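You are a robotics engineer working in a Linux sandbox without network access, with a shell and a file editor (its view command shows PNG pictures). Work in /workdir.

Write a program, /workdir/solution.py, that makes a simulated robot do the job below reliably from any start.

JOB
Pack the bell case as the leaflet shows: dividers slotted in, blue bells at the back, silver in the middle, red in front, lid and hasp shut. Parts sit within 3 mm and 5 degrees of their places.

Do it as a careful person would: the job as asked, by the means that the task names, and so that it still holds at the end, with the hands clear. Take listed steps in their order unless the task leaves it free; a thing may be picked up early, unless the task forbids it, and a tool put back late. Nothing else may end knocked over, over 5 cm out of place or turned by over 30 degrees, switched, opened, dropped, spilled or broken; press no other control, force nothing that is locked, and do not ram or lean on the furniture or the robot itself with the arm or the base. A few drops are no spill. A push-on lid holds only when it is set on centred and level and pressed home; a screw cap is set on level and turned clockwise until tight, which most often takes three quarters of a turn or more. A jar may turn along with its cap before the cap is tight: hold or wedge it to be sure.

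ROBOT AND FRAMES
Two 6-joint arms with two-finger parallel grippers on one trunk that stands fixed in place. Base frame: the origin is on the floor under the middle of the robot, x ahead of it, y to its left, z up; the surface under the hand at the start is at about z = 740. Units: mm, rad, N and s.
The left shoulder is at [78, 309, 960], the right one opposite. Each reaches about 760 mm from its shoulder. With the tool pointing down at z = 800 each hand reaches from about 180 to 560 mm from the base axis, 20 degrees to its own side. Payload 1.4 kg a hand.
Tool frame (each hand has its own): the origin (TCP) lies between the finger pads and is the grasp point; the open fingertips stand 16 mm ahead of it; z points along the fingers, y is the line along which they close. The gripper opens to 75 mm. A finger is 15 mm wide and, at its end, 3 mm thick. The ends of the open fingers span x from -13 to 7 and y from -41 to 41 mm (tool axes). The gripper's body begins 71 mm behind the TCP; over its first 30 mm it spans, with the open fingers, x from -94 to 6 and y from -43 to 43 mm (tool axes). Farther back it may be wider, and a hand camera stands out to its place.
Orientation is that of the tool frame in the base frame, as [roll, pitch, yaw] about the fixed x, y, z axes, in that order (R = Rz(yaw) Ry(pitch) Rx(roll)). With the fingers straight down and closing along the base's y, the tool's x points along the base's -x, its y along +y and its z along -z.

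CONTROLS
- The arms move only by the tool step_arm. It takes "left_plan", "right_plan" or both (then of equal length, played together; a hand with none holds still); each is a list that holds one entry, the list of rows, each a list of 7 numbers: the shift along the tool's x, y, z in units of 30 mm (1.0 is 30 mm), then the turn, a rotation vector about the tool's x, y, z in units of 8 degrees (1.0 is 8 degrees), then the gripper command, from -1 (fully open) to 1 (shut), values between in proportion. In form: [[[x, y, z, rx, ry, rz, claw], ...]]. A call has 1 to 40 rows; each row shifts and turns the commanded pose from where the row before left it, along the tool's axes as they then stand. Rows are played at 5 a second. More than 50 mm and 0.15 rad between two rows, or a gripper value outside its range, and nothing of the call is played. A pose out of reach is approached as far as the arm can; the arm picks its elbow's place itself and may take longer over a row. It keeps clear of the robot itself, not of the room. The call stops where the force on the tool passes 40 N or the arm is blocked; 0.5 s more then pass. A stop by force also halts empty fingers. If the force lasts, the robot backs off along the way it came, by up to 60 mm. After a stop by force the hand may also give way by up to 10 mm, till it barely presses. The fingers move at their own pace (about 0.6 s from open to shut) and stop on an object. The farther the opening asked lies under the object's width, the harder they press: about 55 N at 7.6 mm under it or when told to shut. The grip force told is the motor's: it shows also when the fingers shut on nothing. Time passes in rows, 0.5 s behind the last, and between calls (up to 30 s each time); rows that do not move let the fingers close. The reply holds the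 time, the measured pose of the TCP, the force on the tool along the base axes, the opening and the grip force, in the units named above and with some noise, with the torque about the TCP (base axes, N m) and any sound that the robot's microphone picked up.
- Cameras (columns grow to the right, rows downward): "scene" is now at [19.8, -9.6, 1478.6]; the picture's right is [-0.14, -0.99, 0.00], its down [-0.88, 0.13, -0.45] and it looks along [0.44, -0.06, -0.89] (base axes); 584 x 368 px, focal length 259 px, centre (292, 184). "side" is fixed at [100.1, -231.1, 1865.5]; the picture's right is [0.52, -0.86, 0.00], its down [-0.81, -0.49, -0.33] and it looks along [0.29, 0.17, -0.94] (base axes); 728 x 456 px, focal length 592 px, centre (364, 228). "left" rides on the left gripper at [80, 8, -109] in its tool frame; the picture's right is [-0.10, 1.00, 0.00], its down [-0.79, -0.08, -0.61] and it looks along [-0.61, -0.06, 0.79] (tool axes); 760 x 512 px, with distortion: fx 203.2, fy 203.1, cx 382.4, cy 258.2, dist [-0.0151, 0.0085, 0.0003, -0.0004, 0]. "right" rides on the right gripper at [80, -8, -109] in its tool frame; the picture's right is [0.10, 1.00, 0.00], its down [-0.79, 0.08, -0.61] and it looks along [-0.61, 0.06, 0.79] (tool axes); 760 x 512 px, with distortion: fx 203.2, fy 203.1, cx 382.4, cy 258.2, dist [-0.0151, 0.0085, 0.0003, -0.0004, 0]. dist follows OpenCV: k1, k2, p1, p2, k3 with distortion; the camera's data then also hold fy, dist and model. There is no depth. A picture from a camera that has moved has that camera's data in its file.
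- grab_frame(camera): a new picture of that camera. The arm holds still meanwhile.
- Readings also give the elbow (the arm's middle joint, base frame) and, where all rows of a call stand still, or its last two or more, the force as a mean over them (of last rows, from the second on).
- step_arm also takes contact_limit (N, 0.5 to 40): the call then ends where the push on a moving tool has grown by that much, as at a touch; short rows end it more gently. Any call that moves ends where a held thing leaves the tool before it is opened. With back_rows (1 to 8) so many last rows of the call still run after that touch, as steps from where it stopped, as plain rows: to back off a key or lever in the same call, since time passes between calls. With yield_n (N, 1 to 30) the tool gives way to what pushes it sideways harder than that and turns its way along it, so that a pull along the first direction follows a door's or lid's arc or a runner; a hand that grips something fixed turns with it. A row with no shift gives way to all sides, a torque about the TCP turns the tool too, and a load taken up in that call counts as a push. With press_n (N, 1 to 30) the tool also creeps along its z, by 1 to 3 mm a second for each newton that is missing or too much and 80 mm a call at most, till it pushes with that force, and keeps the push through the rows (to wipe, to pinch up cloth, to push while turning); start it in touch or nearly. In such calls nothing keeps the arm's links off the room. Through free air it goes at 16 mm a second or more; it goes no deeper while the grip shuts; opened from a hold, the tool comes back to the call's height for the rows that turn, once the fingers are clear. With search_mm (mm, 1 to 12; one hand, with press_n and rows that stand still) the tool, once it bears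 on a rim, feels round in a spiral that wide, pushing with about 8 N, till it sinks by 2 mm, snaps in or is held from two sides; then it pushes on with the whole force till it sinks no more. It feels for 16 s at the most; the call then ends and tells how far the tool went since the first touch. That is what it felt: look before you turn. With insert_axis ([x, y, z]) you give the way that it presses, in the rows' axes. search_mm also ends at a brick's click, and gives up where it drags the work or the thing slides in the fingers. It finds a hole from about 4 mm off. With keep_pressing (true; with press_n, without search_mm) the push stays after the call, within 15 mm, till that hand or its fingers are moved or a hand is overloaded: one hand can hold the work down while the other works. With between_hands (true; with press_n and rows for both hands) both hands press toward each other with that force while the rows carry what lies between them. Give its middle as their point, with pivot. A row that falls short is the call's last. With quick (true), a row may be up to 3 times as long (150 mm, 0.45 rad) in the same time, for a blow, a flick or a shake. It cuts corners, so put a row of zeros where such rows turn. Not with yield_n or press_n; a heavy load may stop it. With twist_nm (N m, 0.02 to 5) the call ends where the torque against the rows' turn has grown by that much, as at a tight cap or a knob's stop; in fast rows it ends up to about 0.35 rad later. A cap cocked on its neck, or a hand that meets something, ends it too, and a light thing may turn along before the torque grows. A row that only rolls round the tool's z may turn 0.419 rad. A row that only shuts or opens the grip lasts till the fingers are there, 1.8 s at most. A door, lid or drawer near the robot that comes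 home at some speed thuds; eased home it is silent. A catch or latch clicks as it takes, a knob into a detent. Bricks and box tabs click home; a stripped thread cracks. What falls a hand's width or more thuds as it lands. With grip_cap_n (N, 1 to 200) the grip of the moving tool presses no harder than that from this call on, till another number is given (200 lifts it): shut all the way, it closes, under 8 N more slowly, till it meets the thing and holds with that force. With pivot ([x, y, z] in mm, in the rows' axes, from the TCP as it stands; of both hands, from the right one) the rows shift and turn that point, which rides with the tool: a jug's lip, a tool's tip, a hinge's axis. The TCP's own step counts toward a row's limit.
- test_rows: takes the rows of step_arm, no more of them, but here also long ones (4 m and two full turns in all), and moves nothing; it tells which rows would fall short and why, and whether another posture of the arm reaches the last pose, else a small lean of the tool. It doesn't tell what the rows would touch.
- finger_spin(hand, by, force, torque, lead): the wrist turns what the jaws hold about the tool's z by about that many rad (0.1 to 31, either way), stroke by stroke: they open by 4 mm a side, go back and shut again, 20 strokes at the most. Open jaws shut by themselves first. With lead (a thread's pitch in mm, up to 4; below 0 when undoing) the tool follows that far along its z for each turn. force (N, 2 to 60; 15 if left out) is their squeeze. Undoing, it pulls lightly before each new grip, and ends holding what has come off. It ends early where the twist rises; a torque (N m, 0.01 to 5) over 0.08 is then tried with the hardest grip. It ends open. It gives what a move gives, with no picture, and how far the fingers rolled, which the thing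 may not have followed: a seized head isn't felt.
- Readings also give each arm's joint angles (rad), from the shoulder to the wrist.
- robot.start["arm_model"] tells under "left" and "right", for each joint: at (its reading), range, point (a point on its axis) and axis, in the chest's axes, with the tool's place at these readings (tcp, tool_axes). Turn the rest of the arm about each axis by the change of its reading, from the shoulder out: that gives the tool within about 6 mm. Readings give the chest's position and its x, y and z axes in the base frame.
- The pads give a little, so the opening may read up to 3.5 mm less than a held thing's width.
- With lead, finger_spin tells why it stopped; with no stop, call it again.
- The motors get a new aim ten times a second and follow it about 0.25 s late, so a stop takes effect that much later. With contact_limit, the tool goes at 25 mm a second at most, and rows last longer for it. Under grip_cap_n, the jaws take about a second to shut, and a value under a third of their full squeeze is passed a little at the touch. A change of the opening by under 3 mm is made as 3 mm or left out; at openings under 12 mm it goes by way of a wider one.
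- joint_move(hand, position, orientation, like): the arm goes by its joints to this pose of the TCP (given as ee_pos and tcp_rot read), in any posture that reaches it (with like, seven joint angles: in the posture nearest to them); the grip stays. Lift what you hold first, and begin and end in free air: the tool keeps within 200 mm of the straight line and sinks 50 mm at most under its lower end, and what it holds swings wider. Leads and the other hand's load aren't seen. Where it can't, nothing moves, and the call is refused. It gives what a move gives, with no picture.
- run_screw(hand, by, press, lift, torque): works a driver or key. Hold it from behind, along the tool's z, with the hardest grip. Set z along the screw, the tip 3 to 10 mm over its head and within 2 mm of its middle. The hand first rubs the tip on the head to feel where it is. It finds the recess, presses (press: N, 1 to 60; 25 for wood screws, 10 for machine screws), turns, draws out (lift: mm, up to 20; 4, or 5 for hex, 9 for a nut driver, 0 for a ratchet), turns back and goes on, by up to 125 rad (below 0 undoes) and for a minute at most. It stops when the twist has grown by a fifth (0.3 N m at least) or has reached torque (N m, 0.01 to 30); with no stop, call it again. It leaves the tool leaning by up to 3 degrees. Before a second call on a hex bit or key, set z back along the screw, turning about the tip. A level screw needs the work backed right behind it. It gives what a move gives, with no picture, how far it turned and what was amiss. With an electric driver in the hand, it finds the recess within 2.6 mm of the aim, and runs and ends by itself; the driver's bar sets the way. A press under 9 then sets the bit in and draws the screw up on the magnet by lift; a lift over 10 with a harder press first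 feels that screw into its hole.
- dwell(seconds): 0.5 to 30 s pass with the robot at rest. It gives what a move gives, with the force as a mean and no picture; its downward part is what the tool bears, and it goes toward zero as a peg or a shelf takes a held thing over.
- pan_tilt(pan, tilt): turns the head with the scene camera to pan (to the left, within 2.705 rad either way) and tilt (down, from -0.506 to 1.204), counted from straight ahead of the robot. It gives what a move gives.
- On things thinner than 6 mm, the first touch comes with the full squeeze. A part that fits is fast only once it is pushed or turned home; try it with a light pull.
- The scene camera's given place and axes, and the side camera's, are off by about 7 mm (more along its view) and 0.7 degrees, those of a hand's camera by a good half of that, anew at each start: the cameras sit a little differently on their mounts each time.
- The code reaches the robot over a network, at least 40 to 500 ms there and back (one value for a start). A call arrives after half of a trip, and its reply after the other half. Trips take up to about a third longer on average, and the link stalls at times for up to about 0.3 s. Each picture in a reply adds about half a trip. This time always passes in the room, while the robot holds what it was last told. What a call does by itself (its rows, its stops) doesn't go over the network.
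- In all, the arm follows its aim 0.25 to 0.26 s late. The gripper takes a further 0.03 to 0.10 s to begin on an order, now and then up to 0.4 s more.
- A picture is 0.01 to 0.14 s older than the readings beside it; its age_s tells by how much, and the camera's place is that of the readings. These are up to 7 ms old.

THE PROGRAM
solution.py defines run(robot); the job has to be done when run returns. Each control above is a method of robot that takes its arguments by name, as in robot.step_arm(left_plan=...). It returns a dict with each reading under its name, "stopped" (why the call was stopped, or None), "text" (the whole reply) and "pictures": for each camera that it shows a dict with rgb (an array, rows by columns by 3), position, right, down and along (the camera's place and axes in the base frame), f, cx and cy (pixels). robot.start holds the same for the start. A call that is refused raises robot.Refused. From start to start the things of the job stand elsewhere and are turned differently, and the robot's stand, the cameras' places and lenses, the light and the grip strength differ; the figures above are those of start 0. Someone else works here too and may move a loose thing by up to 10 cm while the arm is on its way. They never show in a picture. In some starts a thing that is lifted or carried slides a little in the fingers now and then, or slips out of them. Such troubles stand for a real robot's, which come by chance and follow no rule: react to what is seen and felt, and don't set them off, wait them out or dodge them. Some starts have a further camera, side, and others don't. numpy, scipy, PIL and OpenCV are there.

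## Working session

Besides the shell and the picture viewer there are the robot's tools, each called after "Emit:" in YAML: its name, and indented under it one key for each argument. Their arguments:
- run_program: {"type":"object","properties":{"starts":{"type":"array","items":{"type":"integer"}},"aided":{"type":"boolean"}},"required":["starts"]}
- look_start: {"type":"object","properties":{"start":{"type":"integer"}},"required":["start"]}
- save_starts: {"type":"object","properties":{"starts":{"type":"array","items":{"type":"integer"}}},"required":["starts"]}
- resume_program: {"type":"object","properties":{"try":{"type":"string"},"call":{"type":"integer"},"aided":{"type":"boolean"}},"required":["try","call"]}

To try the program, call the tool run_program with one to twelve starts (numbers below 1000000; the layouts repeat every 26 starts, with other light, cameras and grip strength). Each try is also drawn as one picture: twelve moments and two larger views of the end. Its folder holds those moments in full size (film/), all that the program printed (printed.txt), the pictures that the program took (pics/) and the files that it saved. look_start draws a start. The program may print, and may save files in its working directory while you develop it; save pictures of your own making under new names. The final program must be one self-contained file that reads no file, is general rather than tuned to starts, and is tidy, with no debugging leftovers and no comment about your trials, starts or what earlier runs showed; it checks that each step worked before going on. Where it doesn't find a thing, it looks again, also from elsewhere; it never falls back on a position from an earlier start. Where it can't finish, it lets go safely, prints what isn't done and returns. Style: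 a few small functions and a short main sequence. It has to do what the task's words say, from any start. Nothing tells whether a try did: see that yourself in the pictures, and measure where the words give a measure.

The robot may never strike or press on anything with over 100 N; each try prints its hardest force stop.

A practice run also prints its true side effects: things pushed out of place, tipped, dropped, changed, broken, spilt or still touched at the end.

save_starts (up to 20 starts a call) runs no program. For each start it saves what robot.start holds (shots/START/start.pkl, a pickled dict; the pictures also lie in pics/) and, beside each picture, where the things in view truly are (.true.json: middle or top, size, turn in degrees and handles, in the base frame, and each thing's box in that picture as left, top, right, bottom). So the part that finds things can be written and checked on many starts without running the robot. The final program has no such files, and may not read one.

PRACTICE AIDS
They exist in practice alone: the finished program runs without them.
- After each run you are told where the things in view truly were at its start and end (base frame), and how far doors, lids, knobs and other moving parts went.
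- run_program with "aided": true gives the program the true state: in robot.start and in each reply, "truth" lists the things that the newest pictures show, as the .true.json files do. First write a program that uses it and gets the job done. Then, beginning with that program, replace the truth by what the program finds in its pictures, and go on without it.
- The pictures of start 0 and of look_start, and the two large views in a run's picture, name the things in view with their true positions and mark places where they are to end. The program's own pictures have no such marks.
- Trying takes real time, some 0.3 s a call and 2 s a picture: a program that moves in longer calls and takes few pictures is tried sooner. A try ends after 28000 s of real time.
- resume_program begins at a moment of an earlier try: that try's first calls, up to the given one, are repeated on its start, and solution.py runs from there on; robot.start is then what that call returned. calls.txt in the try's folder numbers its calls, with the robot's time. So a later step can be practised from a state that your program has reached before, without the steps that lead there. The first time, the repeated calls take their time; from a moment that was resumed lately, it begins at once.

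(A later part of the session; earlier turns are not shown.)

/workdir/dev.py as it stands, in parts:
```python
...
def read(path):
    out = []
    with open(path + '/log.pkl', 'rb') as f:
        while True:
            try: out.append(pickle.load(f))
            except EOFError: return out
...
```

```bash
cd /workdir && cat src/10_geometry.py src/20_shapes.py src/30_vision.py
```

```text
"""Packs the bell case: dividers, bells by colour, lid and hasp.

The head camera finds the case, the divider rack and the bell tray roughly. The hand cameras then
fit edge models to them, which both places them exactly and calibrates the arms. Units are mm and
degrees. A thing's frame stands on the table, with x away from the robot and y to its left.
"""
from collections import Counter
from itertools import product
from types import SimpleNamespace

import cv2
import numpy as np
from numpy.linalg import inv, norm
from scipy.spatial.transform import Rotation

TABLE = 740.0


class Trouble(Exception):
    """A step did not work out."""


# ---------------------------------------------------------------- geometry

def frame(shift=(0, 0, 0), turn=(0, 0, 0)):
    pose = np.eye(4)
    pose[:3, :3] = cv2.Rodrigues(np.radians(np.array(turn, float)))[0]
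    pose[:3, 3] = shift
    return pose


def twist(six):
    return frame(six[:3], six[3:])


def untwist(pose):
    return np.r_[pose[:3, 3], Rotation.from_matrix(pose[:3, :3]).as_rotvec(degrees=True)]


def flat(x, y, heading=0, z=0):
    return frame((x, y, z), (0, 0, heading))


def up(height):
    return frame((0, 0, height))


def tool(place, heading, tilt):
    """Hand pose with the fingers leaning from straight down toward the heading."""
    return frame(place, (0, 0, heading)) @ frame(turn=(0, 180 - tilt, 0))


def apply(pose, points):
    return np.asarray(points) @ pose[:3, :3].T + pose[:3, 3]


def unit(vectors):
    return vectors / (norm(vectors, axis=-1, keepdims=True) + 1e-9)


def box(low, high, pose=np.eye(4)):
    low, high = np.array(low, float), np.array(high, float)
    return pose @ frame((low + high) / 2), np.abs(high - low) / 2


def placed(pose, boxes):
    return [(pose @ middle, half) for middle, half in boxes]


def hidden(eye, points, boxes):
    """Which points cannot be seen from the eye."""
    blocked = np.zeros(len(points), bool)
    for middle, half in boxes:
        start = apply(inv(middle), eye)
        way = apply(inv(middle), points) - start + 1e-9
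        one, other = (0.15 - half - start) / way, (half - 0.15 - start) / way
        enter, leave = np.minimum(one, other).max(1), np.maximum(one, other).min(1)
        blocked |= (enter < leave) & (enter < 1) & (leave > 0)
    return blocked


def clearance(points, boxes):
    """Least distance from the points to the boxes, below zero inside one."""
    return min([(np.abs(apply(inv(middle), points)) - half).max(-1).min() for middle, half in boxes],
               default=np.inf)


# ---------------------------------------------------------------- shapes
# An edge sample holds its point, its tangent, a side and the change of colour toward that side.

ANY, LIGHTER, GREENER, REDDER = (0, 0, 0), (1, 1, 1), (-1, 3, -1), (2, -1, 0)
CASE_FLOOR, CASE_RIM, TRAY_FLOOR = 8.5, 56.0, 6.0
LONG, SHORT, DIVIDER_HEIGHT = 85.5, 76.5, 42.2
BELL_Z = [0, 2.5, 5, 8, 11, 15, 20, 25, 29, 33, 35.5, 37.3, 38.3, 44, 47, 51, 55, 70, 75.5, 79, 83.6, 84.6]
BELL_R = [20.5, 20.5, 18.8, 17.6, 16.55, 15.4, 14.5, 14.1, 13.5, 11.7, 9.2, 6.4, 5, 4.2, 4.3, 5.3, 6.05, 6.2, 5.3, 6.2, 3.8, 0]
BELL_MIDDLE, HANDLE, SKIRT, COLOURS = np.array([0, 0, 42]), 70, 22, ('blue', 'silver', 'red')
BELL_BOXES = [box((-14, -14, 0), (14, 14, 33)), box((-6, -6, 33), (6, 6, 84))]


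def line(start, end, side, change, step=6):
    start, end = np.array(start, float), np.array(end, float)
    count = max(1, int(norm(end - start) / step))
    return np.array([[start + (end - start) * (i + 0.5) / count, unit(end - start), side, change]
                     for i in range(count)])


def ring(half_x, half_y, z, change, step=6):
    """A level rectangle, with the change of colour toward its outside."""
    return np.concatenate([edge for s in (1, -1) for edge in (
        line((-half_x, s * half_y, z), (half_x, s * half_y, z), (0, s, 0), change, step),
        line((s * half_x, -half_y, z), (s * half_x, half_y, z), (s, 0, 0), change, step))])


def walls(half_x, half_y, height, thick):
    return [wall for s in (1, -1) for wall in (
        box((-half_x, s * half_y, 0), (half_x, s * (half_y - thick), height)),
        box((s * half_x, -half_y, 0), (s * (half_x - thick), half_y, height)))]


def moved(pose, edges):
    out = edges.copy()
    out[:, :3] = edges[:, :3] @ pose[:3, :3].T
    out[:, 0] += pose[:3, 3]
    return out


def lid_pose(angle):
    """The lid's frame in the case's; shut, it lies on the middle of the rim."""
    return frame((88, 0, CASE_RIM), (0, angle, 0)) @ frame((-88, 0, 0))


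def hasp_pose(lid, angle):
    """The hasp's frame in the case's; shut, it hangs straight down from its pivot."""
    return lid_pose(lid) @ frame((-87.2, 0, 12.2), (0, angle, 0))


def hasp_shape(_):
    edges = [line((-1, y, -2), (-1, y, -46), (0, y, 0), ANY, 2) for y in (12.9, -12.9)]
    return np.concatenate(edges + [line((x, -13, -46), (x, 13, -46), (0, 0, -1), ANY, 2) for x in (0, -7.3)]), []


def shut_case_shape():
    edges = [ring(85.5, 94.5, 0, LIGHTER), ring(85.5, 94.5, 103.6, ANY)]
    edges += [line((x, y, 0), (x, y, 103.6), (x, y, 0), ANY) for x, y in product((85.5, -85.5), (94.5, -94.5))]
    return np.concatenate(edges), [box((-85.5, -94.5, 0), (85.5, 94.5, 103.6))]


def case_shape():
    edges = [ring(85.5, 94.5, CASE_RIM, ANY), ring(78, 87, CASE_RIM, GREENER), ring(78, 87, 7.8, (-1, -1, -1), 9),
             ring(85.4, 94.4, 0, LIGHTER), moved(lid_pose(100), ring(85.5, 94.5, 0, LIGHTER))]
    edges += [line((-85.5, s * 94.5, 0), (-85.5, s * 94.5, CASE_RIM), (-1, s, 0), LIGHTER) for s in (1, -1)]
    boxes = walls(85.4, 94.4, CASE_RIM, 7.4)
    for quarter, (slot, wall) in enumerate([(26.25, 87), (29.25, 78)] * 2):
        turn = flat(0, 0, 90 * quarter)
        for x, s in product((slot, -slot), (1, -1)):
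            boxes.append(box((x + s * 1.8, wall - 5.4, 0), (x + s * 5.8, wall, 54), turn))
            edges += [moved(turn, line((x + s * off, wall - 5.4, 10), (x + s * off, wall - 5.4, 46), (s * side, 0, 0),
                                       GREENER, 9)) for off, side in ((1.8, 1), (5.8, -1))]
    return np.concatenate(edges), boxes


def rack_shape():
    edges = [ring(90, 99.8, 13.3, ANY), ring(90, 99.8, 0, LIGHTER), ring(85.4, 95.2, 13.3, REDDER)]
    return np.concatenate(edges), walls(90, 99.8, 13.3, 4.6)


def tray_shape():
    edges = [ring(119.8, 119.8, 13.6, (-1, 0, 1)), ring(119.8, 119.8, 0, LIGHTER), ring(115.3, 115.3, 13.6, (1, 0, -1)),
             ring(115.3, 115.3, TRAY_FLOOR, (-1, -1, -1))]
    return np.concatenate(edges), walls(119.8, 119.8, 13.6, 4.5)


def divider_shape(half):
    """A divider lies along x, with the origin in the middle of its lower edge."""
    top = DIVIDER_HEIGHT
    edges = [line((3 - half, s * 1.25, top), (half - 3, s * 1.25, top), (0, -s, 0), REDDER) for s in (1, -1)]
    for e, s in product((1, -1), (1, -1)):
        edges.append(line((e * half, s * 1.25, 3), (e * half, s * 1.25, top - 3), (-e, -s, 0), REDDER))
    return np.concatenate(edges), [box((-half, -1.25, 0), (half, 1.25, top))]


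def bell_outline(eye):
    """The silhouette and the bright rings of an upright bell at the origin."""
    def surface(z, angle):
        z, angle = np.broadcast_arrays(z, angle + np.arctan2(eye[1], eye[0]))
        outward = np.c_[np.cos(angle), np.sin(angle), 0 * angle]
        return outward * np.interp(z, BELL_Z, BELL_R)[:, None] + np.outer(z, (0, 0, 1)), outward

    z = np.r_[1:33:2.0, 33:38, 39:78:2.5, 78:84.7:0.5]
    slope = np.gradient(np.interp(z, BELL_Z, BELL_R), z)
    cosine = (np.interp(z, BELL_Z, BELL_R) + slope * (eye[2] - z)) / np.hypot(*eye[:2])
    z, slope, cosine = (value[np.abs(cosine) < 1] for value in (z, slope, cosine))
    edges = []
    for sign in (1, -1):
        points, outward = surface(z, sign * np.arccos(cosine))
        sides = outward - np.outer(slope, (0, 0, 1))
        edges.append(np.stack([points, unit(np.cross(sides, eye - points)), sides, 0 * points], 1))
    arcs = [(0, 0, np.linspace(-3, 3, 36))] + [(z + side, -side, np.linspace(-1.1, 1.1, 8))
                                               for z in (13, 27.8) for side in (1, -1)]
    for z, side, angles in arcs:
        points, outward = surface(z, angles)
        edges.append(np.stack([points, np.cross(outward, (0, 0, 1)), 0 * points + (0, 0, side) if side else outward,
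                               0 * points + (abs(side), abs(side), 0)], 1))
    edges = np.concatenate(edges)
    rays = edges[:, :1] + unit(eye - edges[:, :1]) * np.arange(0, 90, 1.5)[:, None]
    return edges[(norm(rays[..., :2], axis=-1) > np.interp(rays[..., 2], BELL_Z, BELL_R, 0, 0) - 0.15).all(1)]


def tipped(heading, tilt):
    """A bell that is tipped over its rim toward a heading, with its middle above the origin."""
    height = BELL_R[0] * np.sin(np.radians(tilt)) + BELL_MIDDLE[2] * np.cos(np.radians(tilt))
    return flat(0, 0, heading, height) @ frame(turn=(0, tilt, 0)) @ frame(-BELL_MIDDLE)


def finger_edges(gap, side):
    """Edges of the open gripper in its tool frame; the two hands are mirror images."""
    chains = [(-1, (-1, 1, 1), (-15.8, 0, 3.9), (-53.9, -2.55, -38.1)),
              (1, (-1, -1, 1), (-15.2, 0, 3.9), (-44.6, 1.93, -28.1)),
              (-1, (0, -1, 0), (5.4, -3.75, 8.9), (5.55, -7.4, -12.1), (5.8, -22.9, -50.1)),
              (1, (0, 1, 0), (5.4, 3.75, 8.9), (5.55, 7.4, -12.1), (5.55, 21.6, -46.1)),
              (1, (0, 1, 0), (3.7, 24.6, -54.1), (3.45, 24.8, -65.1)),
              (-1, (0, -1, 0), (6.1, -24.2, -62.6), (-26.9, -24, -62.8)),
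              (1, (0, 0, 1), (6.1, -12, -64.2), (6.1, -30, -64.2)),
              (0, (0, 0, 1), (-0.9, -25, -70.8), (-0.9, -3, -70.8))]
    edges = np.concatenate([moved(frame((0, finger * gap / 2, 0)), line(start, end, outside, LIGHTER, 2))
                            for finger, outside, *points in chains for start, end in zip(points, points[1:])])
    return moved(np.diag([1.0, side, 1, 1]), edges)


def hand_boxes(gap):
    """What the gripper hides from its own camera."""
    return [box((-150, -gap / 2 - wide, -200), (9, gap / 2 + wide, front))
            for wide, front in ((7, 19), (16, -12), (28, -32))]


# ---------------------------------------------------------------- vision

GAMMA = 2.2


def sample(image, pixels):
    """An image's values at a two-dimensional array of pixels."""
    return cv2.remap(image, np.float32(pixels), None, cv2.INTER_LINEAR, borderMode=cv2.BORDER_REPLICATE)


class View:
    """A picture with its camera's pose and lens."""

    def __init__(self, picture):
        self.light = cv2.GaussianBlur(np.asarray(picture['rgb'], np.float32) ** GAMMA, (0, 0), 0.6)
        self.image = self.light ** (1 / GAMMA)
        self.focal = np.array([picture['f'], picture.get('fy', picture['f'])])
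        self.centre = np.array([picture['cx'], picture['cy']]) - 0.5
        self.dist = picture.get('dist', np.zeros(5))
        self.pose = frame(picture['position'])
        self.pose[:3, :3] = Rotation.from_matrix(np.c_[picture['right'], picture['down'], picture['along']]).as_matrix()

    def pixels(self, points):
        local = apply(inv(self.pose), points)
        x, y = (local[..., i] / np.maximum(local[..., 2], 1) for i in (0, 1))
        k1, k2, p1, p2, _ = self.dist
        r = np.minimum(x * x + y * y, 6)
        bulge = 1 + k1 * r + k2 * r * r
        return np.stack([x * bulge + 2 * p1 * x * y + p2 * (r + 2 * x * x),
                         y * bulge + 2 * p2 * x * y + p1 * (r + 2 * y * y)], -1) * self.focal + self.centre

    def colours(self, pixels):
        return sample(self.image, pixels)

    def shows(self, points, blocks=()):
        pixels = self.pixels(points)
        inside = ((pixels > 3) & (pixels < np.array(self.image.shape[1::-1]) - 4)).all(1)
        return inside & ~hidden(self.pose[:3, 3], points, blocks)

    def across(self, edges):
        """Pixels of edge samples, and their normals toward the named side."""
        pixels = self.pixels(edges[:, 0])
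        normals = unit(self.pixels(edges[:, 0] + 0.5 * edges[:, 1]) - pixels)[:, ::-1] * (1, -1)
        toward = ((self.pixels(edges[:, 0] + 0.5 * edges[:, 2]) - pixels) * normals).sum(1)
        return pixels, normals * np.where(toward < 0, -1, 1)[:, None]

    def steps(self, pixels, normals, changes, radius):
        """Offsets and strengths of the clearest colour steps along each normal."""
        offsets = np.arange(-radius - 1, radius + 1.01, 0.5)
        rays = pixels[:, None] + offsets[:, None] * normals[:, None]
        light = sum(sample(self.light, rays + k * normals[:, None, ::-1] * (1, -1)) for k in (-1.5, 0, 1.5)) / 3
        profile = light ** (1 / GAMMA)
        rise = (profile[:, 2:] - profile[:, :-2])[:, 1:-1]
        size = norm(light[:, 2:] - light[:, :-2], axis=2)
        before, here, after = size[:, :-2], size[:, 1:-1], size[:, 2:]
        where = offsets[2:-2] + 0.25 * np.clip((before - after) / np.minimum(before - 2 * here + after, -1e-6), -1, 1)
        peak = (here >= before) & (here > after) & ((rise * changes[:, None]).sum(2) >= 0)
        contrast = (norm(rise, axis=2) / (profile[:, 2:-2].mean(2) + 40)) ** 2
        strength = peak * contrast / (contrast + 0.12 ** 2)
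        best = np.argsort(-strength, 1)[:, :3 + int(radius) // 5]
        return np.take_along_axis(where, best, 1), np.take_along_axis(strength, best, 1)


def fit(view, shape, pose_at, size, blocks, starts=150):
    """Lays a shape's edges onto the picture; returns the best x and how well it matches (0 to 1).

    pose_at(x) is the shape's pose for `size` unknowns x, each expected to be about 0 +- 1.
    shape(eye) gives its edges and boxes; blocks are other boxes that hide it.
    """
    x, chance = np.zeros(size), np.random.default_rng(0)
    for scatter, count, widths in ((1, starts, (4, 3, 3, 2, 2, 1.5, 1.5, 1, 1, 0.7)),
                                   (0.2, starts // 5 + 1, (2, 2, 1.5, 1, 1, 0.7)), (0, 1, (1, 0.7, 0.7, 0.7))):
        pose = pose_at(x)
        local, own = shape(apply(inv(pose), view.pose[:3, 3]))
        local = local[view.shows(apply(pose, local[:, 0]), placed(pose, own) + list(blocks))]
        if len(local) < 8:
            return x, 0.0
        pixels, normals = view.across(moved(pose, local))
        slopes = np.stack([((view.pixels(apply(pose_at(x + 0.01 * e), local[:, 0])) - pixels) * normals).sum(1) / 0.01
                           for e in np.eye(size)], 1)
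        radius = min(55, 4 + 3 * scatter * np.percentile(norm(slopes, axis=1), 75))
        where, strength = view.steps(pixels, normals, local[:, 3], radius)
        where = where + (slopes @ x)[:, None]
        squares = (slopes[:, :, None] * slopes[:, None]).reshape(len(slopes), -1)
        tries = x + scatter * chance.normal(size=(count, size)) * (np.arange(count) > 0)[:, None]
        for width in widths:
            weights = strength * np.exp(-0.5 * ((where - (tries @ slopes.T)[..., None]) / width) ** 2)
            aims, weights = where[np.arange(len(where)), weights.argmax(2)], weights.max(2)
            tries = np.linalg.solve((weights @ squares).reshape(count, size, size) + np.eye(size),
                                    ((weights * aims) @ slopes)[..., None])[..., 0]
        best = (weights.sum(1) - 0.5 * (tries ** 2).sum(1)).argmax()
        x = tries[best]
    return x, weights[best].sum() / max(len(local), 45)


def grid(x, y, reach_x, reach_y, step, z=TABLE):
    return np.array(list(product(x + np.arange(-reach_x, reach_x + 1, step),
                                 y + np.arange(-reach_y, reach_y + 1, step), [z])), float)


def peaks(found, apart, count):
    """The best of some rows (score, x, y, ...) that lie apart from each other."""
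    found, best = np.array(found), []
    while len(found) and len(best) < count:
        best.append(found[found[:, 0].argmax()])
        found = found[norm(found[:, 1:3] - best[-1][1:3], axis=1) > apart]
    return best


def table_cues(view):
    """Maps, from 0 to 1, of the colours that mark each thing, judged against the table's own colour."""
    wood = np.median(view.colours(view.pixels(grid(500, 130, 200, 430, 10)[None]))[0], 0)
    red, green, blue = np.log((view.image + 8) / (wood + 8)).transpose(2, 0, 1)
    felt = (green - red > 0.2) & (blue - green < 0.12) & (green < -0.2)
    lining = (red - green > 0.25) & (blue - green > 0.1)
    rim = cv2.morphologyEx(red - blue, cv2.MORPH_TOPHAT, np.ones((5, 5))) * (cv2.blur(green, (7, 7)) > -0.6)
    return {'rack': cv2.morphologyEx(np.float32(felt), cv2.MORPH_CLOSE, np.ones((11, 11))),
            'case': np.float32(0.6 * ((red - green > 0.1) & (green < -0.3)) + 0.4 * lining),
            'tray': cv2.dilate(np.clip(rim / 0.12, 0, 1), np.ones((2, 2)))}


def search_table(view, cue, marks, surround):
    """Some (x, y, heading) at which many marks fall on the cue and few of their surround."""
    cue = cv2.GaussianBlur(cue, (0, 0), 1)

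    def match(places, headings):
        scores = [sample(cue, view.pixels(places[:, None] + apply(flat(0, 0, heading), points))).mean(1) * weight
                  for heading in headings for points, weight in ((marks, 1), (surround, -0.7))]
        scores = np.add(scores[::2], scores[1::2])
        return np.c_[scores.max(0), places[:, :2], headings[scores.argmax(0)]]

    return [max(map(tuple, match(grid(x, y, 14, 14, 2), heading + np.arange(-8, 9))))[1:]
            for score, x, y, heading in peaks(match(grid(420, 70, 220, 530, 10), np.arange(-56, 57, 8)), 50, 4)
            if score > 0.2]


def search_bells(view, stands, step, blocks):
    """Scores and poses of likely bells, best first; each of the stands is shifted by up to half a step."""
    light = view.image.mean(2, keepdims=True) + 40
    dx, dy = (cv2.Sobel(view.image, cv2.CV_32F, *order) / 4 / light for order in ((1, 0), (0, 1)))
    xx, xy, yy = (dx * dx).sum(2), (dx * dy).sum(2), (dy * dy).sum(2)
    grain = np.dstack([xx - yy, 2 * xy]) / (xx + yy + 0.1 ** 2)[..., None]
    shifts, poses, found = grid(0, 0, step / 2 - 1, step / 2 - 1, step / 13, 0), [], []
    for pose in stands:
        if not view.shows(apply(pose, [(0, 0, 36), (0, 0, 75)]), blocks).any():
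            continue
        edges = moved(pose, bell_outline(apply(inv(pose), view.pose[:3, 3])))
        u, v = view.across(edges)[1].T
        pixels = np.float32(view.pixels(edges[:, 0] + shifts[:, None]))
        scores = (cv2.remap(grain, pixels, None, cv2.INTER_LINEAR) * np.c_[u * u - v * v, 2 * u * v]).sum(2).mean(1)
        poses.append(frame(shifts[scores.argmax()]) @ pose)
        found.append((scores.max(), *apply(poses[-1], BELL_MIDDLE)[:2], len(found)))
    return [(score, poses[int(index)]) for score, _, _, index in peaks(found, 30, 12)]


def blueness(colours):
    return np.log((colours[..., 2] + 8) / (colours[..., 0] + 8))


def bell_colour(view, pose, tint):
    """The colour of the skirt on the side that faces the camera, judged against the table's blueness."""
    eye = apply(inv(pose), view.pose[:3, 3])
    angles = np.arctan2(eye[1], eye[0]) + np.linspace(-1, 1, 9)
    skirt = apply(pose, [np.r_[np.interp(z, BELL_Z, BELL_R) * np.array([np.cos(a), np.sin(a)]), z]
                         for z in np.r_[3:10:2, 17:26:2, 31, 33] for a in angles])
    low, high = np.percentile(blueness(view.colours(view.pixels(skirt[None]))), (15, 85)) - tint
    note('colour', low, high)
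    return 'silver' if max(high, -low) < 0.43 else 'blue' if high > -low else 'red'
```

```bash
cd /workdir && cat x_slip2.py; cat nt.sh; cat build.py; cat dev.py; ls runs | tail -20
```

```text
def tru(table):
    r=table.robot.grab_frame(camera='scene')['truth']; t=next((t for t in r if t['name']=='bell case'),None)
    C=flat(*t['centre'][:2],t['yaw']+90,740)@frame((3.7,0,0))
    return [(t['name'][0],t['tilt'],apply(inv(C),t['centre']).round().astype(int).tolist()) for t in r if t['name'].endswith('souvenir bell') and norm(apply(inv(C),t['centre'])[:2])<170]
def run(robot):
    table = Table(robot); rng=np.random.default_rng(int(robot.start['left_ee_pos'][0]*10))
    for arm in table.arms: arm.grip(26); arm.go(up(40)@arm.pose); arm.go(tool((240, 480 * arm.side, 960), 0, 0)); arm.grip(75)
    survey(table); calibrate(table,table.right); find_bells(table); park(table,table.right); calibrate(table,table.left)
    for kind,place in PLACES[:4]:
        p=Part(kind,table.case,place); p.packed=True; p.bound=(table.case,place); table.parts.append(p)
    overlook(table,table.left,table.case)
    for count in range(5,14):
        kind,place=PLACES[count-1]; n=robot.n
        if count in (6,8,9,11,13):
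            arm,part,h,t=choose(table,kind,place)
            if part.bound[0] is table.case:
              try:
                pick(table,arm,part,h,t); h=best_heading(table,arm,part,table.case.pose@place,t)[1]
                G=table.case.pose@place@flat(0,0,h,96)@inv(part.local); table.travel(arm,G); table.look(arm,table.case)
                off=rng.normal(size=2)*(3 if count%2 else 10); dz=rng.uniform(0,40)
                arm.go(frame((*off,-dz))@G); arm.grip(26)
              except Trouble as e: print(e)
              recover(table); print(n,'dropped',kind,place[:2,3],off.round(),round(96-dz),tru(table)); note('TRUTH')
        if not attempt(table,pack,count): print('FAILED',count); break
        if robot.n-n>45: print('   calls',robot.n-n)
    for arm in table.arms: park(table,arm)
    print(tru(table))
#!/bin/bash
# nt.sh run from to : the notes of a run without the routine lines
awk -v a=$2 -v b=$3 '$1>=a && $1<=b' runs/$1/notes.txt | grep -v " colour \| bell [bsr]\| look \| spot \| hover " | awk '!($2=="stray" && $3+$4<0.62) && !($2=="travel" && $5>8)' | cut -c1-150
import glob,sys
src=''.join(open(f).read() for f in sorted(glob.glob('/workdir/src/*.py'))).rstrip()+'\n'
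open('/workdir/core.py','w').write(src)
mode=sys.argv[1] if len(sys.argv)>1 else ''
if mode=='final': open('/workdir/solution.py','w').write(src)
if mode=='dev':
    extra=open(sys.argv[2]).read() if len(sys.argv)>2 else ''
    open('/workdir/solution.py','w').write(src+'\n\nimport sys; sys.path.insert(0,"/workdir"); import dev\n'+extra+'\n_run=run\ndef run(robot):\n    dev.hook(globals()); _run(dev.Logged(robot))\n')
"""Development only: logs every call of the robot with its reply into log.pkl."""
import pickle, numpy as np
class Logged:
    def __init__(s, robot):
        s._r = robot; s.start = robot.start; s.Refused = robot.Refused; s._f = open('log.pkl', 'wb'); s.n = 0
        if not {'left', 'right'} <= set(robot.start.get('pictures', {})) or 'left_ee_pos' not in robot.start:
            s.start = dict(robot.dwell(seconds=1)); s.start['pictures'] = {c: robot.grab_frame(camera=c)['pictures'][c] for c in ('left', 'right')}
        s._put('start', {}, s.start)
    def _put(s, name, kw, r):
        pickle.dump((name, kw, r), s._f); s._f.flush()
    def __getattr__(s, name):
        fn = getattr(s._r, name)
        def call(**kw):
            r = fn(**kw); s._last = r; s.n += 1; s._put(name, kw, r); return r
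        return call
def read(path):
    out = []
    with open(path + '/log.pkl', 'rb') as f:
        while True:
            try: out.append(pickle.load(f))
            except EOFError: return out
def shots(path):
    """[(call number, camera, picture, last readings)]"""
    out = []; last = None
    for i, (name, kw, r) in enumerate(read(path)):
        if 'left_ee_pos' in r: last = r
        if name == 'grab_frame':
            for c, p in r['pictures'].items(): out.append((i, c, p, last))
    return out

CUR=[None]
_oi=Logged.__init__
def _ni(s,robot): _oi(s,robot); CUR[0]=s; s.loud=0
Logged.__init__=_ni
def note(*w):
    f=lambda x: np.array2string(np.asarray(x,float),precision=1,suppress_small=True,max_line_width=200,floatmode='fixed') if isinstance(x,(np.ndarray,list,tuple)) else '%.2f'%x if isinstance(x,float) else str(x)
    line='%3d '%(CUR[0].n if CUR[0] else 0)+' '.join(map(f,w))
    if CUR[0] is None or getattr(CUR[0],'loud',0): print(line)
    else: open('notes.txt','a').write(line+'\n')
def hook(g): g['note']=note
class Replay:
    """plays back a log: for checking vision offline (valid as long as the calls stay the same in kind)"""
    class Refused(Exception): pass
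        s.L=read(path); s.start=s.L[0][2]; s.n=0; s.loud=1; CUR[0]=s
    def __getattr__(s,name):
        def call(**kw):
            if name=='grab_frame':
                while s.L[s.n+1][0]!='grab_frame': s.n+=1
            elif s.L[s.n+1][0]=='grab_frame': return next(r for n,k,r in s.L[s.n::-1] if 'left_ee_pos' in r)
            s.n+=1; return s.L[s.n][2]
        return call
028_start3
028_start8
029_start0
029_start10
029_start13
029_start17
029_start19
029_start9
030_start0
031_start10
031_start11
031_start14
031_start17
031_start19
031_start9
032_start9
033_start14
034_start17
035_start17
036_start17
```

```bash
cd /workdir && cat runs/036_start17/printed.txt | cut -c1-300; ./nt.sh 036_start17 85 260 | grep -v "measure bell" | head -120
```

```text
50 dropped blue [52.5  0. ] [-13.   3.] 66 [('b', 0, [52, 59, 50]), ('b', 0, [50, 6, 50])]
90 Trouble: stopped in row 7 (left hand): the held thing left the tool; the commanded pose is now the measured one
   calls 344
   calls 53
447 dropped silver [ 0.  58.5] [-10.  -1.] 82 [('b', 0, [53, -58, 50]), ('b', 0, [52, 59, 50]), ('b', 0, [53, 1, 50]), ('s', 39, [17, 58, 53])]
493 Trouble: out of reach for the left arm
Traceback (most recent call last):
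  File "solution.py", line 1391, in run
    dev.hook(globals()); _run(dev.Logged(robot))
                         ~~~~^^^^^^^^^^^^^^^^^^^
  File "solution.py", line 1384, in run
    if not attempt(table,pack,count): print('FAILED',count); break
           ~~~~~~~^^^^^^^^^^^^^^^^^^
  File "solution.py", line 1328, in attempt
    step(table, *details)
    ~~~~^^^^^^^^^^^^^^^^^
  File "solution.py", line 1207, in pack
    put(table, table.left if table.left.load else table.right)
    ~~~^^^^^^^^^^^^^^^^^^^^^^^^^^^^^^^^^^^^^^^^^^^^^^^^^^^^^^^
  File "solution.py", line 1150, in put
    part, (holder, place) = arm.load, arm.load.bound
          ^^^^^^^^^^^^^^^
TypeError: cannot unpack non-iterable NoneType object
 85 measure blue 0.40 [ 0.3 -0.2 -1.2  0.0  0.0  0.0]
 89 grip 11.10 [ 0.4  0.1  0.0  0.2 -0.4  0.0]
 90 TROUBLE stopped in row 7 (left hand): the held thing left the tool; the commanded pose is now the measured one
101 stray 0.41 0.51 [498.4 161.4 789.1] 1.18
101 stray 0.44 0.50 [498.0 161.4 789.6] 0.68
101 stray 0.52 0.16 [491.2 159.1 795.3] 40.41
101 stray 0.29 0.42 [529.2 198.8 796.6] 41.42
101 stray 0.36 0.37 [573.4 107.1 753.4] 97.31
101 stray 0.32 0.31 [581.1  42.5 753.5] 104.67
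107 confirm silver [48.7 36.7 42.9] [498.5 162.4 787.3] 2.83 True
113 confirm silver [45.6 31.8 42.3] [498.3 161.9 785.3] 5.44 True
119 confirm silver [31.2 30.7 20.7] [572.2 109.5 752.3] 93.88 True
121 stray 0.48 0.54 [499.1 163.6 786.6] 3.64
121 stray 0.53 0.28 [500.6 163.5 791.3] 16.44
121 stray 0.36 0.38 [566.9 176.2 751.8] 99.06
121 stray 0.35 0.29 [487.1 138.4 802.1] 102.79
121 stray 0.33 0.39 [565.4 112.0 751.9] 97.46
121 stray 0.31 0.33 [525.9 131.9 799.4] 108.70
129 confirm blue [40.6 42.8 41.3] [497.2 161.9 792.0] 7.05 True
135 confirm silver [42.8 31.3 50.3] [498.3 162.1 787.0] 1.91 True
141 confirm red [21.0 36.0 10.5] [570.4 173.8 752.3] 101.47 True
143 stray 0.30 0.34 [454.6 229.7 804.3] 105.03
143 stray 0.29 0.36 [462.6  76.3 802.6] 104.91
149 confirm silver [20.3 17.3] [460.3  74.7 808.8] 124.86 True
159 confirm silver [21.0 21.1 28.6] [464.1 234.8 807.6] 112.84 True
165 confirm silver [20.3 24.0 25.5] [357.7 215.0 790.6] 36.21 True
169 stray 0.29 0.34 [538.4 202.0 805.1] 104.61
177 confirm red [35.4 34.1 32.8] [539.5 202.5 801.1] 110.86 True
179 confirm red [19.7] [526.6 212.4 796.1] 35.54 True
185 confirm silver [23.6 17.0 21.6] [418.1 299.3 748.3] 97.11 True
188 stray 0.34 0.31 [527.0  91.8 794.0] 38.74
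188 stray 0.35 0.35 [505.8 103.7 805.9] 110.70
188 stray 0.30 0.32 [545.2  74.8 753.7] 94.65
188 stray 0.27 0.45 [580.2 -89.2 753.5] 102.96
194 confirm silver [21.3 29.4 23.2] [578.4 -84.7 750.9] 106.82 True
204 confirm silver [45.9 27.7 41.1] [505.3 102.6 811.8] 108.65 True
214 confirm red [48.1 30.0 19.7] [524.5  93.9 793.7] 23.62 True
217 stray 0.35 0.37 [449.9 197.5 806.1] 106.61
217 stray 0.31 0.31 [374.1 341.3 749.7] 103.21
219 confirm red [17.8] [444.5 196.6 804.4] 109.15 True
225 confirm silver [25.4 24.1 27.7] [375.0 345.2 744.2] 102.43 True
227 confirm silver [18.1] [466.5 225.5 810.6] 81.73 True
230 stray 0.34 0.28 [395.7  97.8 795.7] 6.30
230 stray 0.28 0.37 [ 352.2 -118.4  793.6] 25.28
230 stray 0.43 0.19 [382.6 100.8 794.0] 37.59
230 stray 0.34 0.33 [362.9 126.1 804.5] 106.46
230 stray 0.32 0.43 [412.7 114.0 799.7] 103.72
240 confirm silver [28.6 22.2 26.7] [413.2 109.3 801.3] 113.45 True
250 confirm silver [25.3 24.2 20.7] [367.3 125.3 804.7] 114.67 True
256 confirm red [23.8 45.9 39.3] [ 353.6 -127.8  794.3] 12.26 False
```

```bash
cd /workdir && awk '$1>=100 && $1<=136' runs/036_start17/notes.txt | grep "colour\|confirm"; ./nt.sh 036_start17 260 500 | grep -v "measure bell" | grep -v stray | head -90; cat ov.py | head -40; cat at.py
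```

```text
107 colour -0.38 0.23
107 confirm silver [48.7 36.7 42.9] [498.5 162.4 787.3] 2.83 True
113 colour -0.39 -0.00
113 confirm silver [45.6 31.8 42.3] [498.3 161.9 785.3] 5.44 True
119 colour -0.41 -0.18
119 confirm silver [31.2 30.7 20.7] [572.2 109.5 752.3] 93.88 True
129 colour -0.39 0.99
129 confirm blue [40.6 42.8 41.3] [497.2 161.9 792.0] 7.05 True
135 colour -0.38 0.15
135 confirm silver [42.8 31.3 50.3] [498.3 162.1 787.0] 1.91 True
274 confirm silver [22.9 37.2 25.5] [ 597.6 -245.7  748.9] 108.42 True
284 confirm silver [33.2 23.1 25.7] [ 610.2 -144.6  749.4] 93.38 True
290 confirm silver [22.5 14.1] [585.4 -70.6 755.4] 96.52 True
299 confirm silver [20.6 19.7 19.0] [456.1 508.4 754.6] 120.67 True
301 confirm blue [18.2] [411.3 492.3 780.6] 7.71 True
310 confirm silver [27.7 26.7 30.2] [362.8 -30.7 757.6] 82.60 True
314 confirm silver [23.0 15.5] [ 400.5 -230.2  790.9] 13.21 True
322 confirm silver [24.5 19.6 10.9] [ 493.8 -166.8  788.8] 14.42 True
326 confirm silver [19.1] [ 352.7 -148.4  788.6] 10.37 False
332 confirm silver [20.9 26.6 26.3] [ 424.1 -251.4  758.5] 113.36 True
342 confirm silver [31.3 24.3  0.0] [ 631.2 -477.3  751.1] 111.95 True
350 confirm silver [26.3 29.2 30.2] [ 636.8 -334.6  753.6] 94.27 True
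362 confirm silver [21.1 30.6  0.0] [ 642.3 -448.3  755.4] 106.86 True
364 plan right -24.91 0 24
364 plan left 5.78 0 40
367 measure blue 0.37 [ 0.2 -0.1  0.4 -0.5  1.3  0.0]
369 measure blue 0.29 [ 0.1  1.9 -0.5  0.8 -0.3  0.0]
373 grip 10.90 [-0.4  0.4 -0.3  0.8  0.3 -0.8]
374 travel left 1 6.42 4.42
376 measure blue 0.58 [-0.6 -0.0 -2.8 -0.1 -6.0  0.0]
378 measure blue 0.56 [-0.1  0.1 -0.7 -0.0 -1.3  0.0]
388 measure blue 0.46 [0.7 0.4 0.0 0.0 0.0 0.0]
388 put blue [0.7 0.4 0.0 0.0 0.0 0.0] 1.89
390 measure blue 0.41 [ 0.6 -0.2  0.0  0.0  0.0  0.0]
390 measure blue 0.44 [0.6 0.5 0.0 0.0 0.0 0.0]
392 measure blue 0.40 [ 0.8 -0.4  0.0  0.0  0.0  0.0]
392 measure blue 0.40 [0.6 0.5 0.0 0.0 0.0 0.0]
394 measure blue 0.52 [ 0.2 -0.3  0.0  0.0  0.0  0.0]
394 measure blue 0.58 [0.5 0.4 0.0 0.0 0.0 0.0]
394 review blue [21.2 20.2 31.8] [52.5 58.5] [ 0.5 -0.3]
394 review blue [24.0 20.4 37.6] [52.5  0.0] [0.6 0.5]
394 plan right 5.80 -60 40
394 plan right 5.80 -60 40
395 travel right 1 -0.09 -2.09
397 measure blue 0.71 [-0.6  0.2  0.0  0.0  0.0  0.0]
399 measure blue 0.72 [ 0.4 -1.2  0.2  0.0  0.0  0.0]
403 grip 11.20 [-0.1  0.0 -0.5 -0.2 -0.1 -0.2]
406 measure blue 0.67 [-0.8  0.0 -0.6 -0.0 -0.9  0.0]
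408 measure blue 0.67 [-0.0  0.0 -0.2  0.0 -0.2  0.0]
447 measure blue 0.66 [ 1.3 -0.4  0.0  0.0  0.0  0.0]
447 put blue [ 1.3 -0.4  0.0  0.0  0.0  0.0] 1.89
447 plan right -22.13 24 24
447 plan left 12.44 -48 24
447 travel right 1 7.72 5.72
450 measure silver 0.47 [0.0 0.1 0.0 0.0 0.0 0.0]
452 measure silver 0.47 [1.3 1.3 0.4 0.0 0.0 0.0]
456 grip 11.10 [-0.2  0.4 -0.2  0.1  0.1  0.2]
469 TRUTH
482 confirm silver [40.8 42.5 44.7] [463.5 218.3 790.4] 39.37 True
482 stand left 1.49 0 105 70 0
484 measure silver 0.42 [ 1.4 -2.8  1.6 -0.4  1.2  0.0]
486 measure silver 0.40 [-0.6  0.7  1.5 -1.6  3.3  0.0]
492 grip 11.10 [ 1.3  0.0 -0.1  0.1  0.1 -0.1]
493 aside -23.43 105 [ -77.0 -230.7   20.2]
493 travel left 1 -22.60 -24.60
493 TROUBLE out of reach for the left arm
"""replays a run with core.py and draws the fitted edges: ov.py rundir call,call,... [crop] [scale]"""
import sys,dev,core,ba,numpy as np,cv2,importlib.util
d=sys.argv[1]; want=[int(x) for x in sys.argv[2].split(',')]; crop=tuple(map(int,sys.argv[3].split(','))) if len(sys.argv)>3 else (200,60,560,330); sc=int(sys.argv[4]) if len(sys.argv)>4 else 2
sp=importlib.util.spec_from_file_location('sol',d+'/solution.py'); S=importlib.util.module_from_spec(sp); sp.loader.exec_module(S)
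R=dev.Replay(d); ims={}; of=S.fit
def fit(view,shape,pose_at,size,blocks,*a,**k):
    x,q=of(view,shape,pose_at,size,blocks,*a,**k)
    if R.n in want:
        T=pose_at(x); e,own=shape(S.apply(S.inv(T),view.pose[:3,3])); P=S.apply(T,e[:,0]); P=P[view.shows(P,S.placed(T,own)+list(blocks))]
        class V: rgb=next(iter(R.L[R.n][2]['pictures'].values()))['rgb']
        first=R.n not in ims
        ims[R.n]=ba.overlay(V,view.pixels(P),None,sc,(0,255,0) if first else (0,255,255),ims.get(R.n),1.4)
    return x,q
S.fit=fit
def note(*w):
    if R.n>max(want): raise IndexError
S.note=note
R._last={"text":"","left_force":0,"right_force":0}
try: S._run(R)
except IndexError: pass
ba.save('v/a.png',[ims[n][crop[1]*sc:crop[3]*sc,crop[0]*sc:crop[2]*sc] for n in want if n in ims],2 if len(want)<5 else 3)
"""replays a run up to a call and returns (module, table)"""
import sys,dev,numpy as np,importlib.util,io,contextlib
def at(d,n,src=None):
    sp=importlib.util.spec_from_file_location('sol',src or d+'/solution.py'); S=importlib.util.module_from_spec(sp); sp.loader.exec_module(S)
    R=dev.Replay(d); R._last={'text':'','left_force':0,'right_force':0}; T=[]
    oi=S.Table.__init__
    def ni(s,r): oi(s,r); T.append(s)
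    S.Table.__init__=ni
    def note(*w):
        if R.n>=n and w[0]!='look': raise IndexError
    S.note=note
    try:
        with contextlib.redirect_stdout(io.StringIO()): (getattr(S,'_run',None) or S.run)(R)
    except IndexError: pass
    return S,T[0],R
```

```bash
cd /workdir && cat > v1.py <<'E'
import dev,numpy as np,cv2,sys
L=dev.read(sys.argv[1]); ims=[]
for n in map(int,sys.argv[2].split(',')):
    p=next(iter(L[n][2]['pictures'].values())); im=np.asarray(p['rgb'])[40:340,180:580]
    im=cv2.resize(im,None,fx=1.6,fy=1.6,interpolation=cv2.INTER_CUBIC); cv2.putText(im,str(n),(5,20),0,0.7,(255,255,0),2); ims.append(im)
while len(ims)%2: ims.append(ims[0]*0)
cv2.imwrite('v/a.png',np.vstack([np.hstack(ims[i:i+2]) for i in range(0,len(ims),2)])[...,::-1])
E
python3 v1.py runs/036_start17 101,103,105,107; awk '$1>=408 && $1<=447' runs/036_start17/notes.txt | grep "hover"
```

```text
415 hover [-1.7 -0.2 -0.7]
425 hover [-2.1 -0.5 -2.0]
435 hover [-1.6 -0.1 -3.0]
442 hover [-0.9  0.2  0.2]
444 hover [-0.8  0.2  0.3]
```

View /workdir/v/a.png

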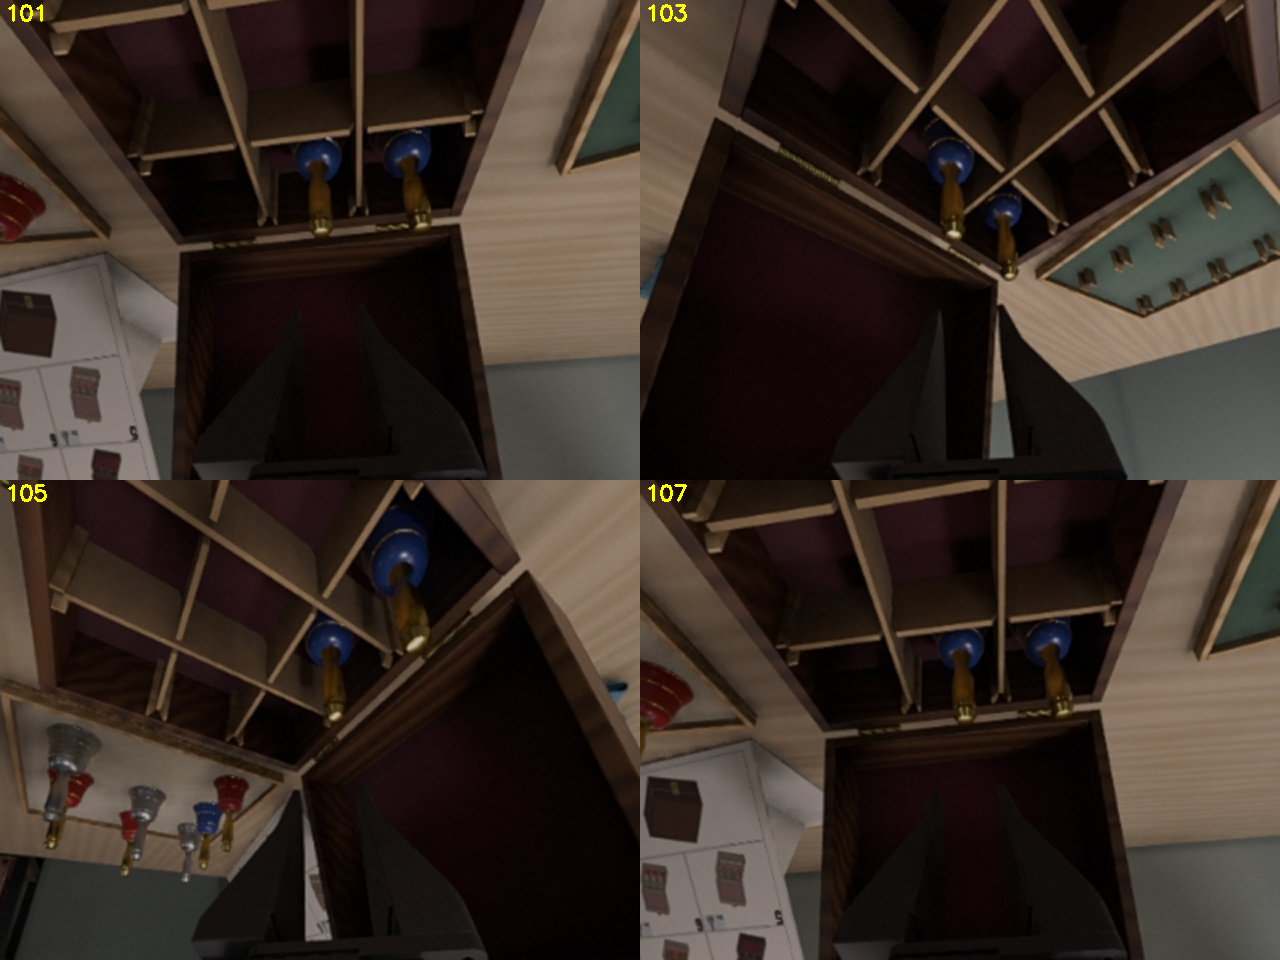

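```bash
cd /workdir && cat > c1.py <<'E'
import dev,numpy as np,sys
L=dev.read(sys.argv[1]); a,b=int(sys.argv[2]),int(sys.argv[3]); h=sys.argv[4]
for i in range(a,b):
    n,k,r=L[i]
    if n=='step_arm':
        p=np.array(k.get(h+'_plan',[[[0]*7]])[0])
        print(i,len(p),(p[:,:3].sum(0)*30).round(1),r[h+'_ee_pos'],np.round(r[h+'_force']),r['stopped'],np.degrees(r[h+'_joint angles']).round(1) if len(sys.argv)>5 else '')
    else: print(i,n)
E
python3 c1.py runs/036_start17 406 447 right j
```

```text
406 grab_frame
407 6 [22.2 -4.6 25.2] [503.1, 101.0, 880.4] [ 3.  2. -0.] None [ 44.1  52.2   0.   58.1  30.5 100.9  14.1]
408 grab_frame
409 4 [ 1.8 -1.7  4.7] [505.2, 99.8, 878.0] [-1. -1. -1.] None [ 43.9  52.3   0.   58.7  29.6 100.8  13.9]
410 3 [ 1.  -0.4  2.6] [505.7, 99.7, 876.4] [-2. -1.  0.] None [ 43.9  52.5   0.   58.7  29.5 100.8  13.9]
411 6 [27.1 -0.7 31.9] [507.0, 100.0, 836.5] [0. 0. 1.] None [ 43.8  55.2   0.   62.8  22.8 100.7  13.9]
412 4 [0.9 0.3 3.7] [507.4, 100.7, 829.3] [-10. -10.  -1.] None [ 43.8  56.2   0.   62.3  22.6 100.7  13.9]
413 3 [-2.5  0.2 -0.5] [509.4, 102.0, 832.1] [-3. -3.  0.] None [ 43.8  56.4   0.   61.3  23.1 100.7  13.9]
414 3 [ 0.4 -0.2 -0.3] [509.4, 101.9, 831.9] [1. 1. 0.] None [ 43.7  56.4   0.   61.4  23.  100.7  13.9]
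415 grab_frame
416 3 [ 1.3  0.4 -0.4] [508.1, 100.9, 829.2] [ 1.  2. -0.] None [ 43.8  56.4   0.   61.9  22.8 100.7  13.9]
417 3 [-1.7  0.6 -0.9] [507.7, 100.8, 829.0] [-2. -2. -2.] None [ 43.8  56.4   0.   61.9  23.  100.7  13.9]
418 3 [-2.1  0.5 -0.7] [508.6, 102.2, 833.0] [-3. -2. -1.] None [ 43.8  56.4   0.   61.1  23.5 100.7  13.9]
419 3 [ 0.9 -0.3  0.6] [508.6, 102.2, 833.0] [-2. -2. -0.] None [ 43.8  56.4   0.   61.1  23.5 100.7  13.9]
420 3 [ 0.9 -0.3  0.6] [508.6, 102.4, 833.0] [-1. -2. -0.] None [ 43.8  56.4   0.   61.1  23.4 100.7  13.9]
421 3 [ 1.  -0.4  0.6] [509.1, 102.2, 833.0] [-0.  0.  0.] None [ 43.8  56.4   0.   61.1  23.4 100.7  13.9]
422 3 [ 1.2 -0.1  0.3] [507.7, 100.8, 828.8] [ 2.  2. -1.] None [ 43.8  56.4   0.   62.   22.8 100.7  13.9]
423 3 [-2.1  0.5 -0.9] [508.1, 101.2, 830.0] [-1. -2. -2.] None [ 43.8  56.4   0.   61.7  23.1 100.7  13.9]
424 3 [-1.2  0.4 -0.5] [509.2, 102.8, 833.0] [-2. -2. -1.] None [ 43.8  56.5   0.   60.9  23.5 100.7  13.9]
425 grab_frame
426 3 [2.1 0.3 0.1] [508.7, 102.7, 831.9] [2. 1. 0.] None [ 43.8  56.5   0.   61.2  23.3 100.7  13.9]
427 3 [ 0.9  0.1 -0.3] [506.5, 102.4, 828.7] [4. 4. 1.] None [ 44.   56.5   0.   61.7  23.1 100.7  14. ]
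428 3 [-2.1 -0.3 -0.9] [506.9, 101.7, 828.8] [-2. -0. -2.] None [ 43.9  56.5   0.   61.7  23.1 100.7  13.9]
429 3 [-2.   0.4 -0.8] [507.7, 101.9, 831.2] [-1. -2. -1.] None [ 43.9  56.5   0.   61.3  23.6 100.7  13.9]
430 3 [-0.3  0.4  0.1] [508.9, 103.1, 834.2] [-2. -2. -1.] None [ 43.9  56.5   0.   60.6  23.9 100.7  13.9]
431 3 [ 2.2 -0.1  0.9] [508.7, 103.6, 834.1] [ 7.  7. -0.] None [ 43.9  56.5   0.   60.7  23.7 100.7  14. ]
432 3 [ 2.3 -0.5  0.7] [506.6, 101.5, 828.1] [ 2.  2. -0.] None [ 43.9  56.5   0.   62.   22.9 100.7  14. ]
433 3 [-2.6  0.4 -1. ] [506.9, 101.6, 829.2] [-2. -3. -1.] None [ 43.9  56.5   0.   61.6  23.3 100.7  13.9]
434 3 [-1.9  0.4 -0.5] [508.4, 103.3, 834.3] [-3. -2. -1.] None [ 43.9  56.5   0.   60.6  24.  100.7  13.9]
435 grab_frame
436 3 [2.3 0.4 1. ] [508.2, 103.5, 833.9] [ 2.  2. -0.] None [ 43.9  56.5   0.   60.7  23.8 100.7  14. ]
437 3 [1.6 0.1 0.9] [507.0, 102.5, 830.3] [-0.  0. -0.] None [ 43.9  56.6   0.   61.4  23.4 100.7  14. ]
438 3 [-1.1  0.6 -0.2] [507.0, 102.6, 830.4] [-2. -2.  0.] None [ 44.   56.6   0.   61.3  23.4 100.7  14. ]
439 3 [-1.1  0.5 -0.2] [507.9, 103.9, 832.9] [-2. -3. -1.] None [ 44.   56.6   0.   60.9  23.5 100.7  14. ]
440 3 [ 1.1 -0.2  0.3] [507.8, 104.2, 833.0] [ 1.  1. -1.] None [ 44.   56.6   0.   60.9  23.5 100.7  14. ]
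441 3 [ 1.3 -0.5  0.3] [507.3, 103.2, 831.1] [0. 2. 0.] None [ 44.   56.6   0.   61.3  23.3 100.7  14. ]
442 grab_frame
443 3 [ 0.3  0.4 -0.5] [507.2, 103.2, 831.1] [1. 1. 0.] None [ 44.   56.6   0.   61.3  23.3 100.7  14. ]
444 grab_frame
445 3 [0. 0. 0.] [507.0, 103.6, 831.1] [2. 1. 0.] None [ 44.   56.6   0.   61.3  23.3 100.8  14.4]
446 10 [-62.6   0.9 -72.8] [508.6, 104.3, 932.7] [-3. -4. -2.] None [ 44.   53.5   0.   44.1  42.6 100.7  14.2]
```

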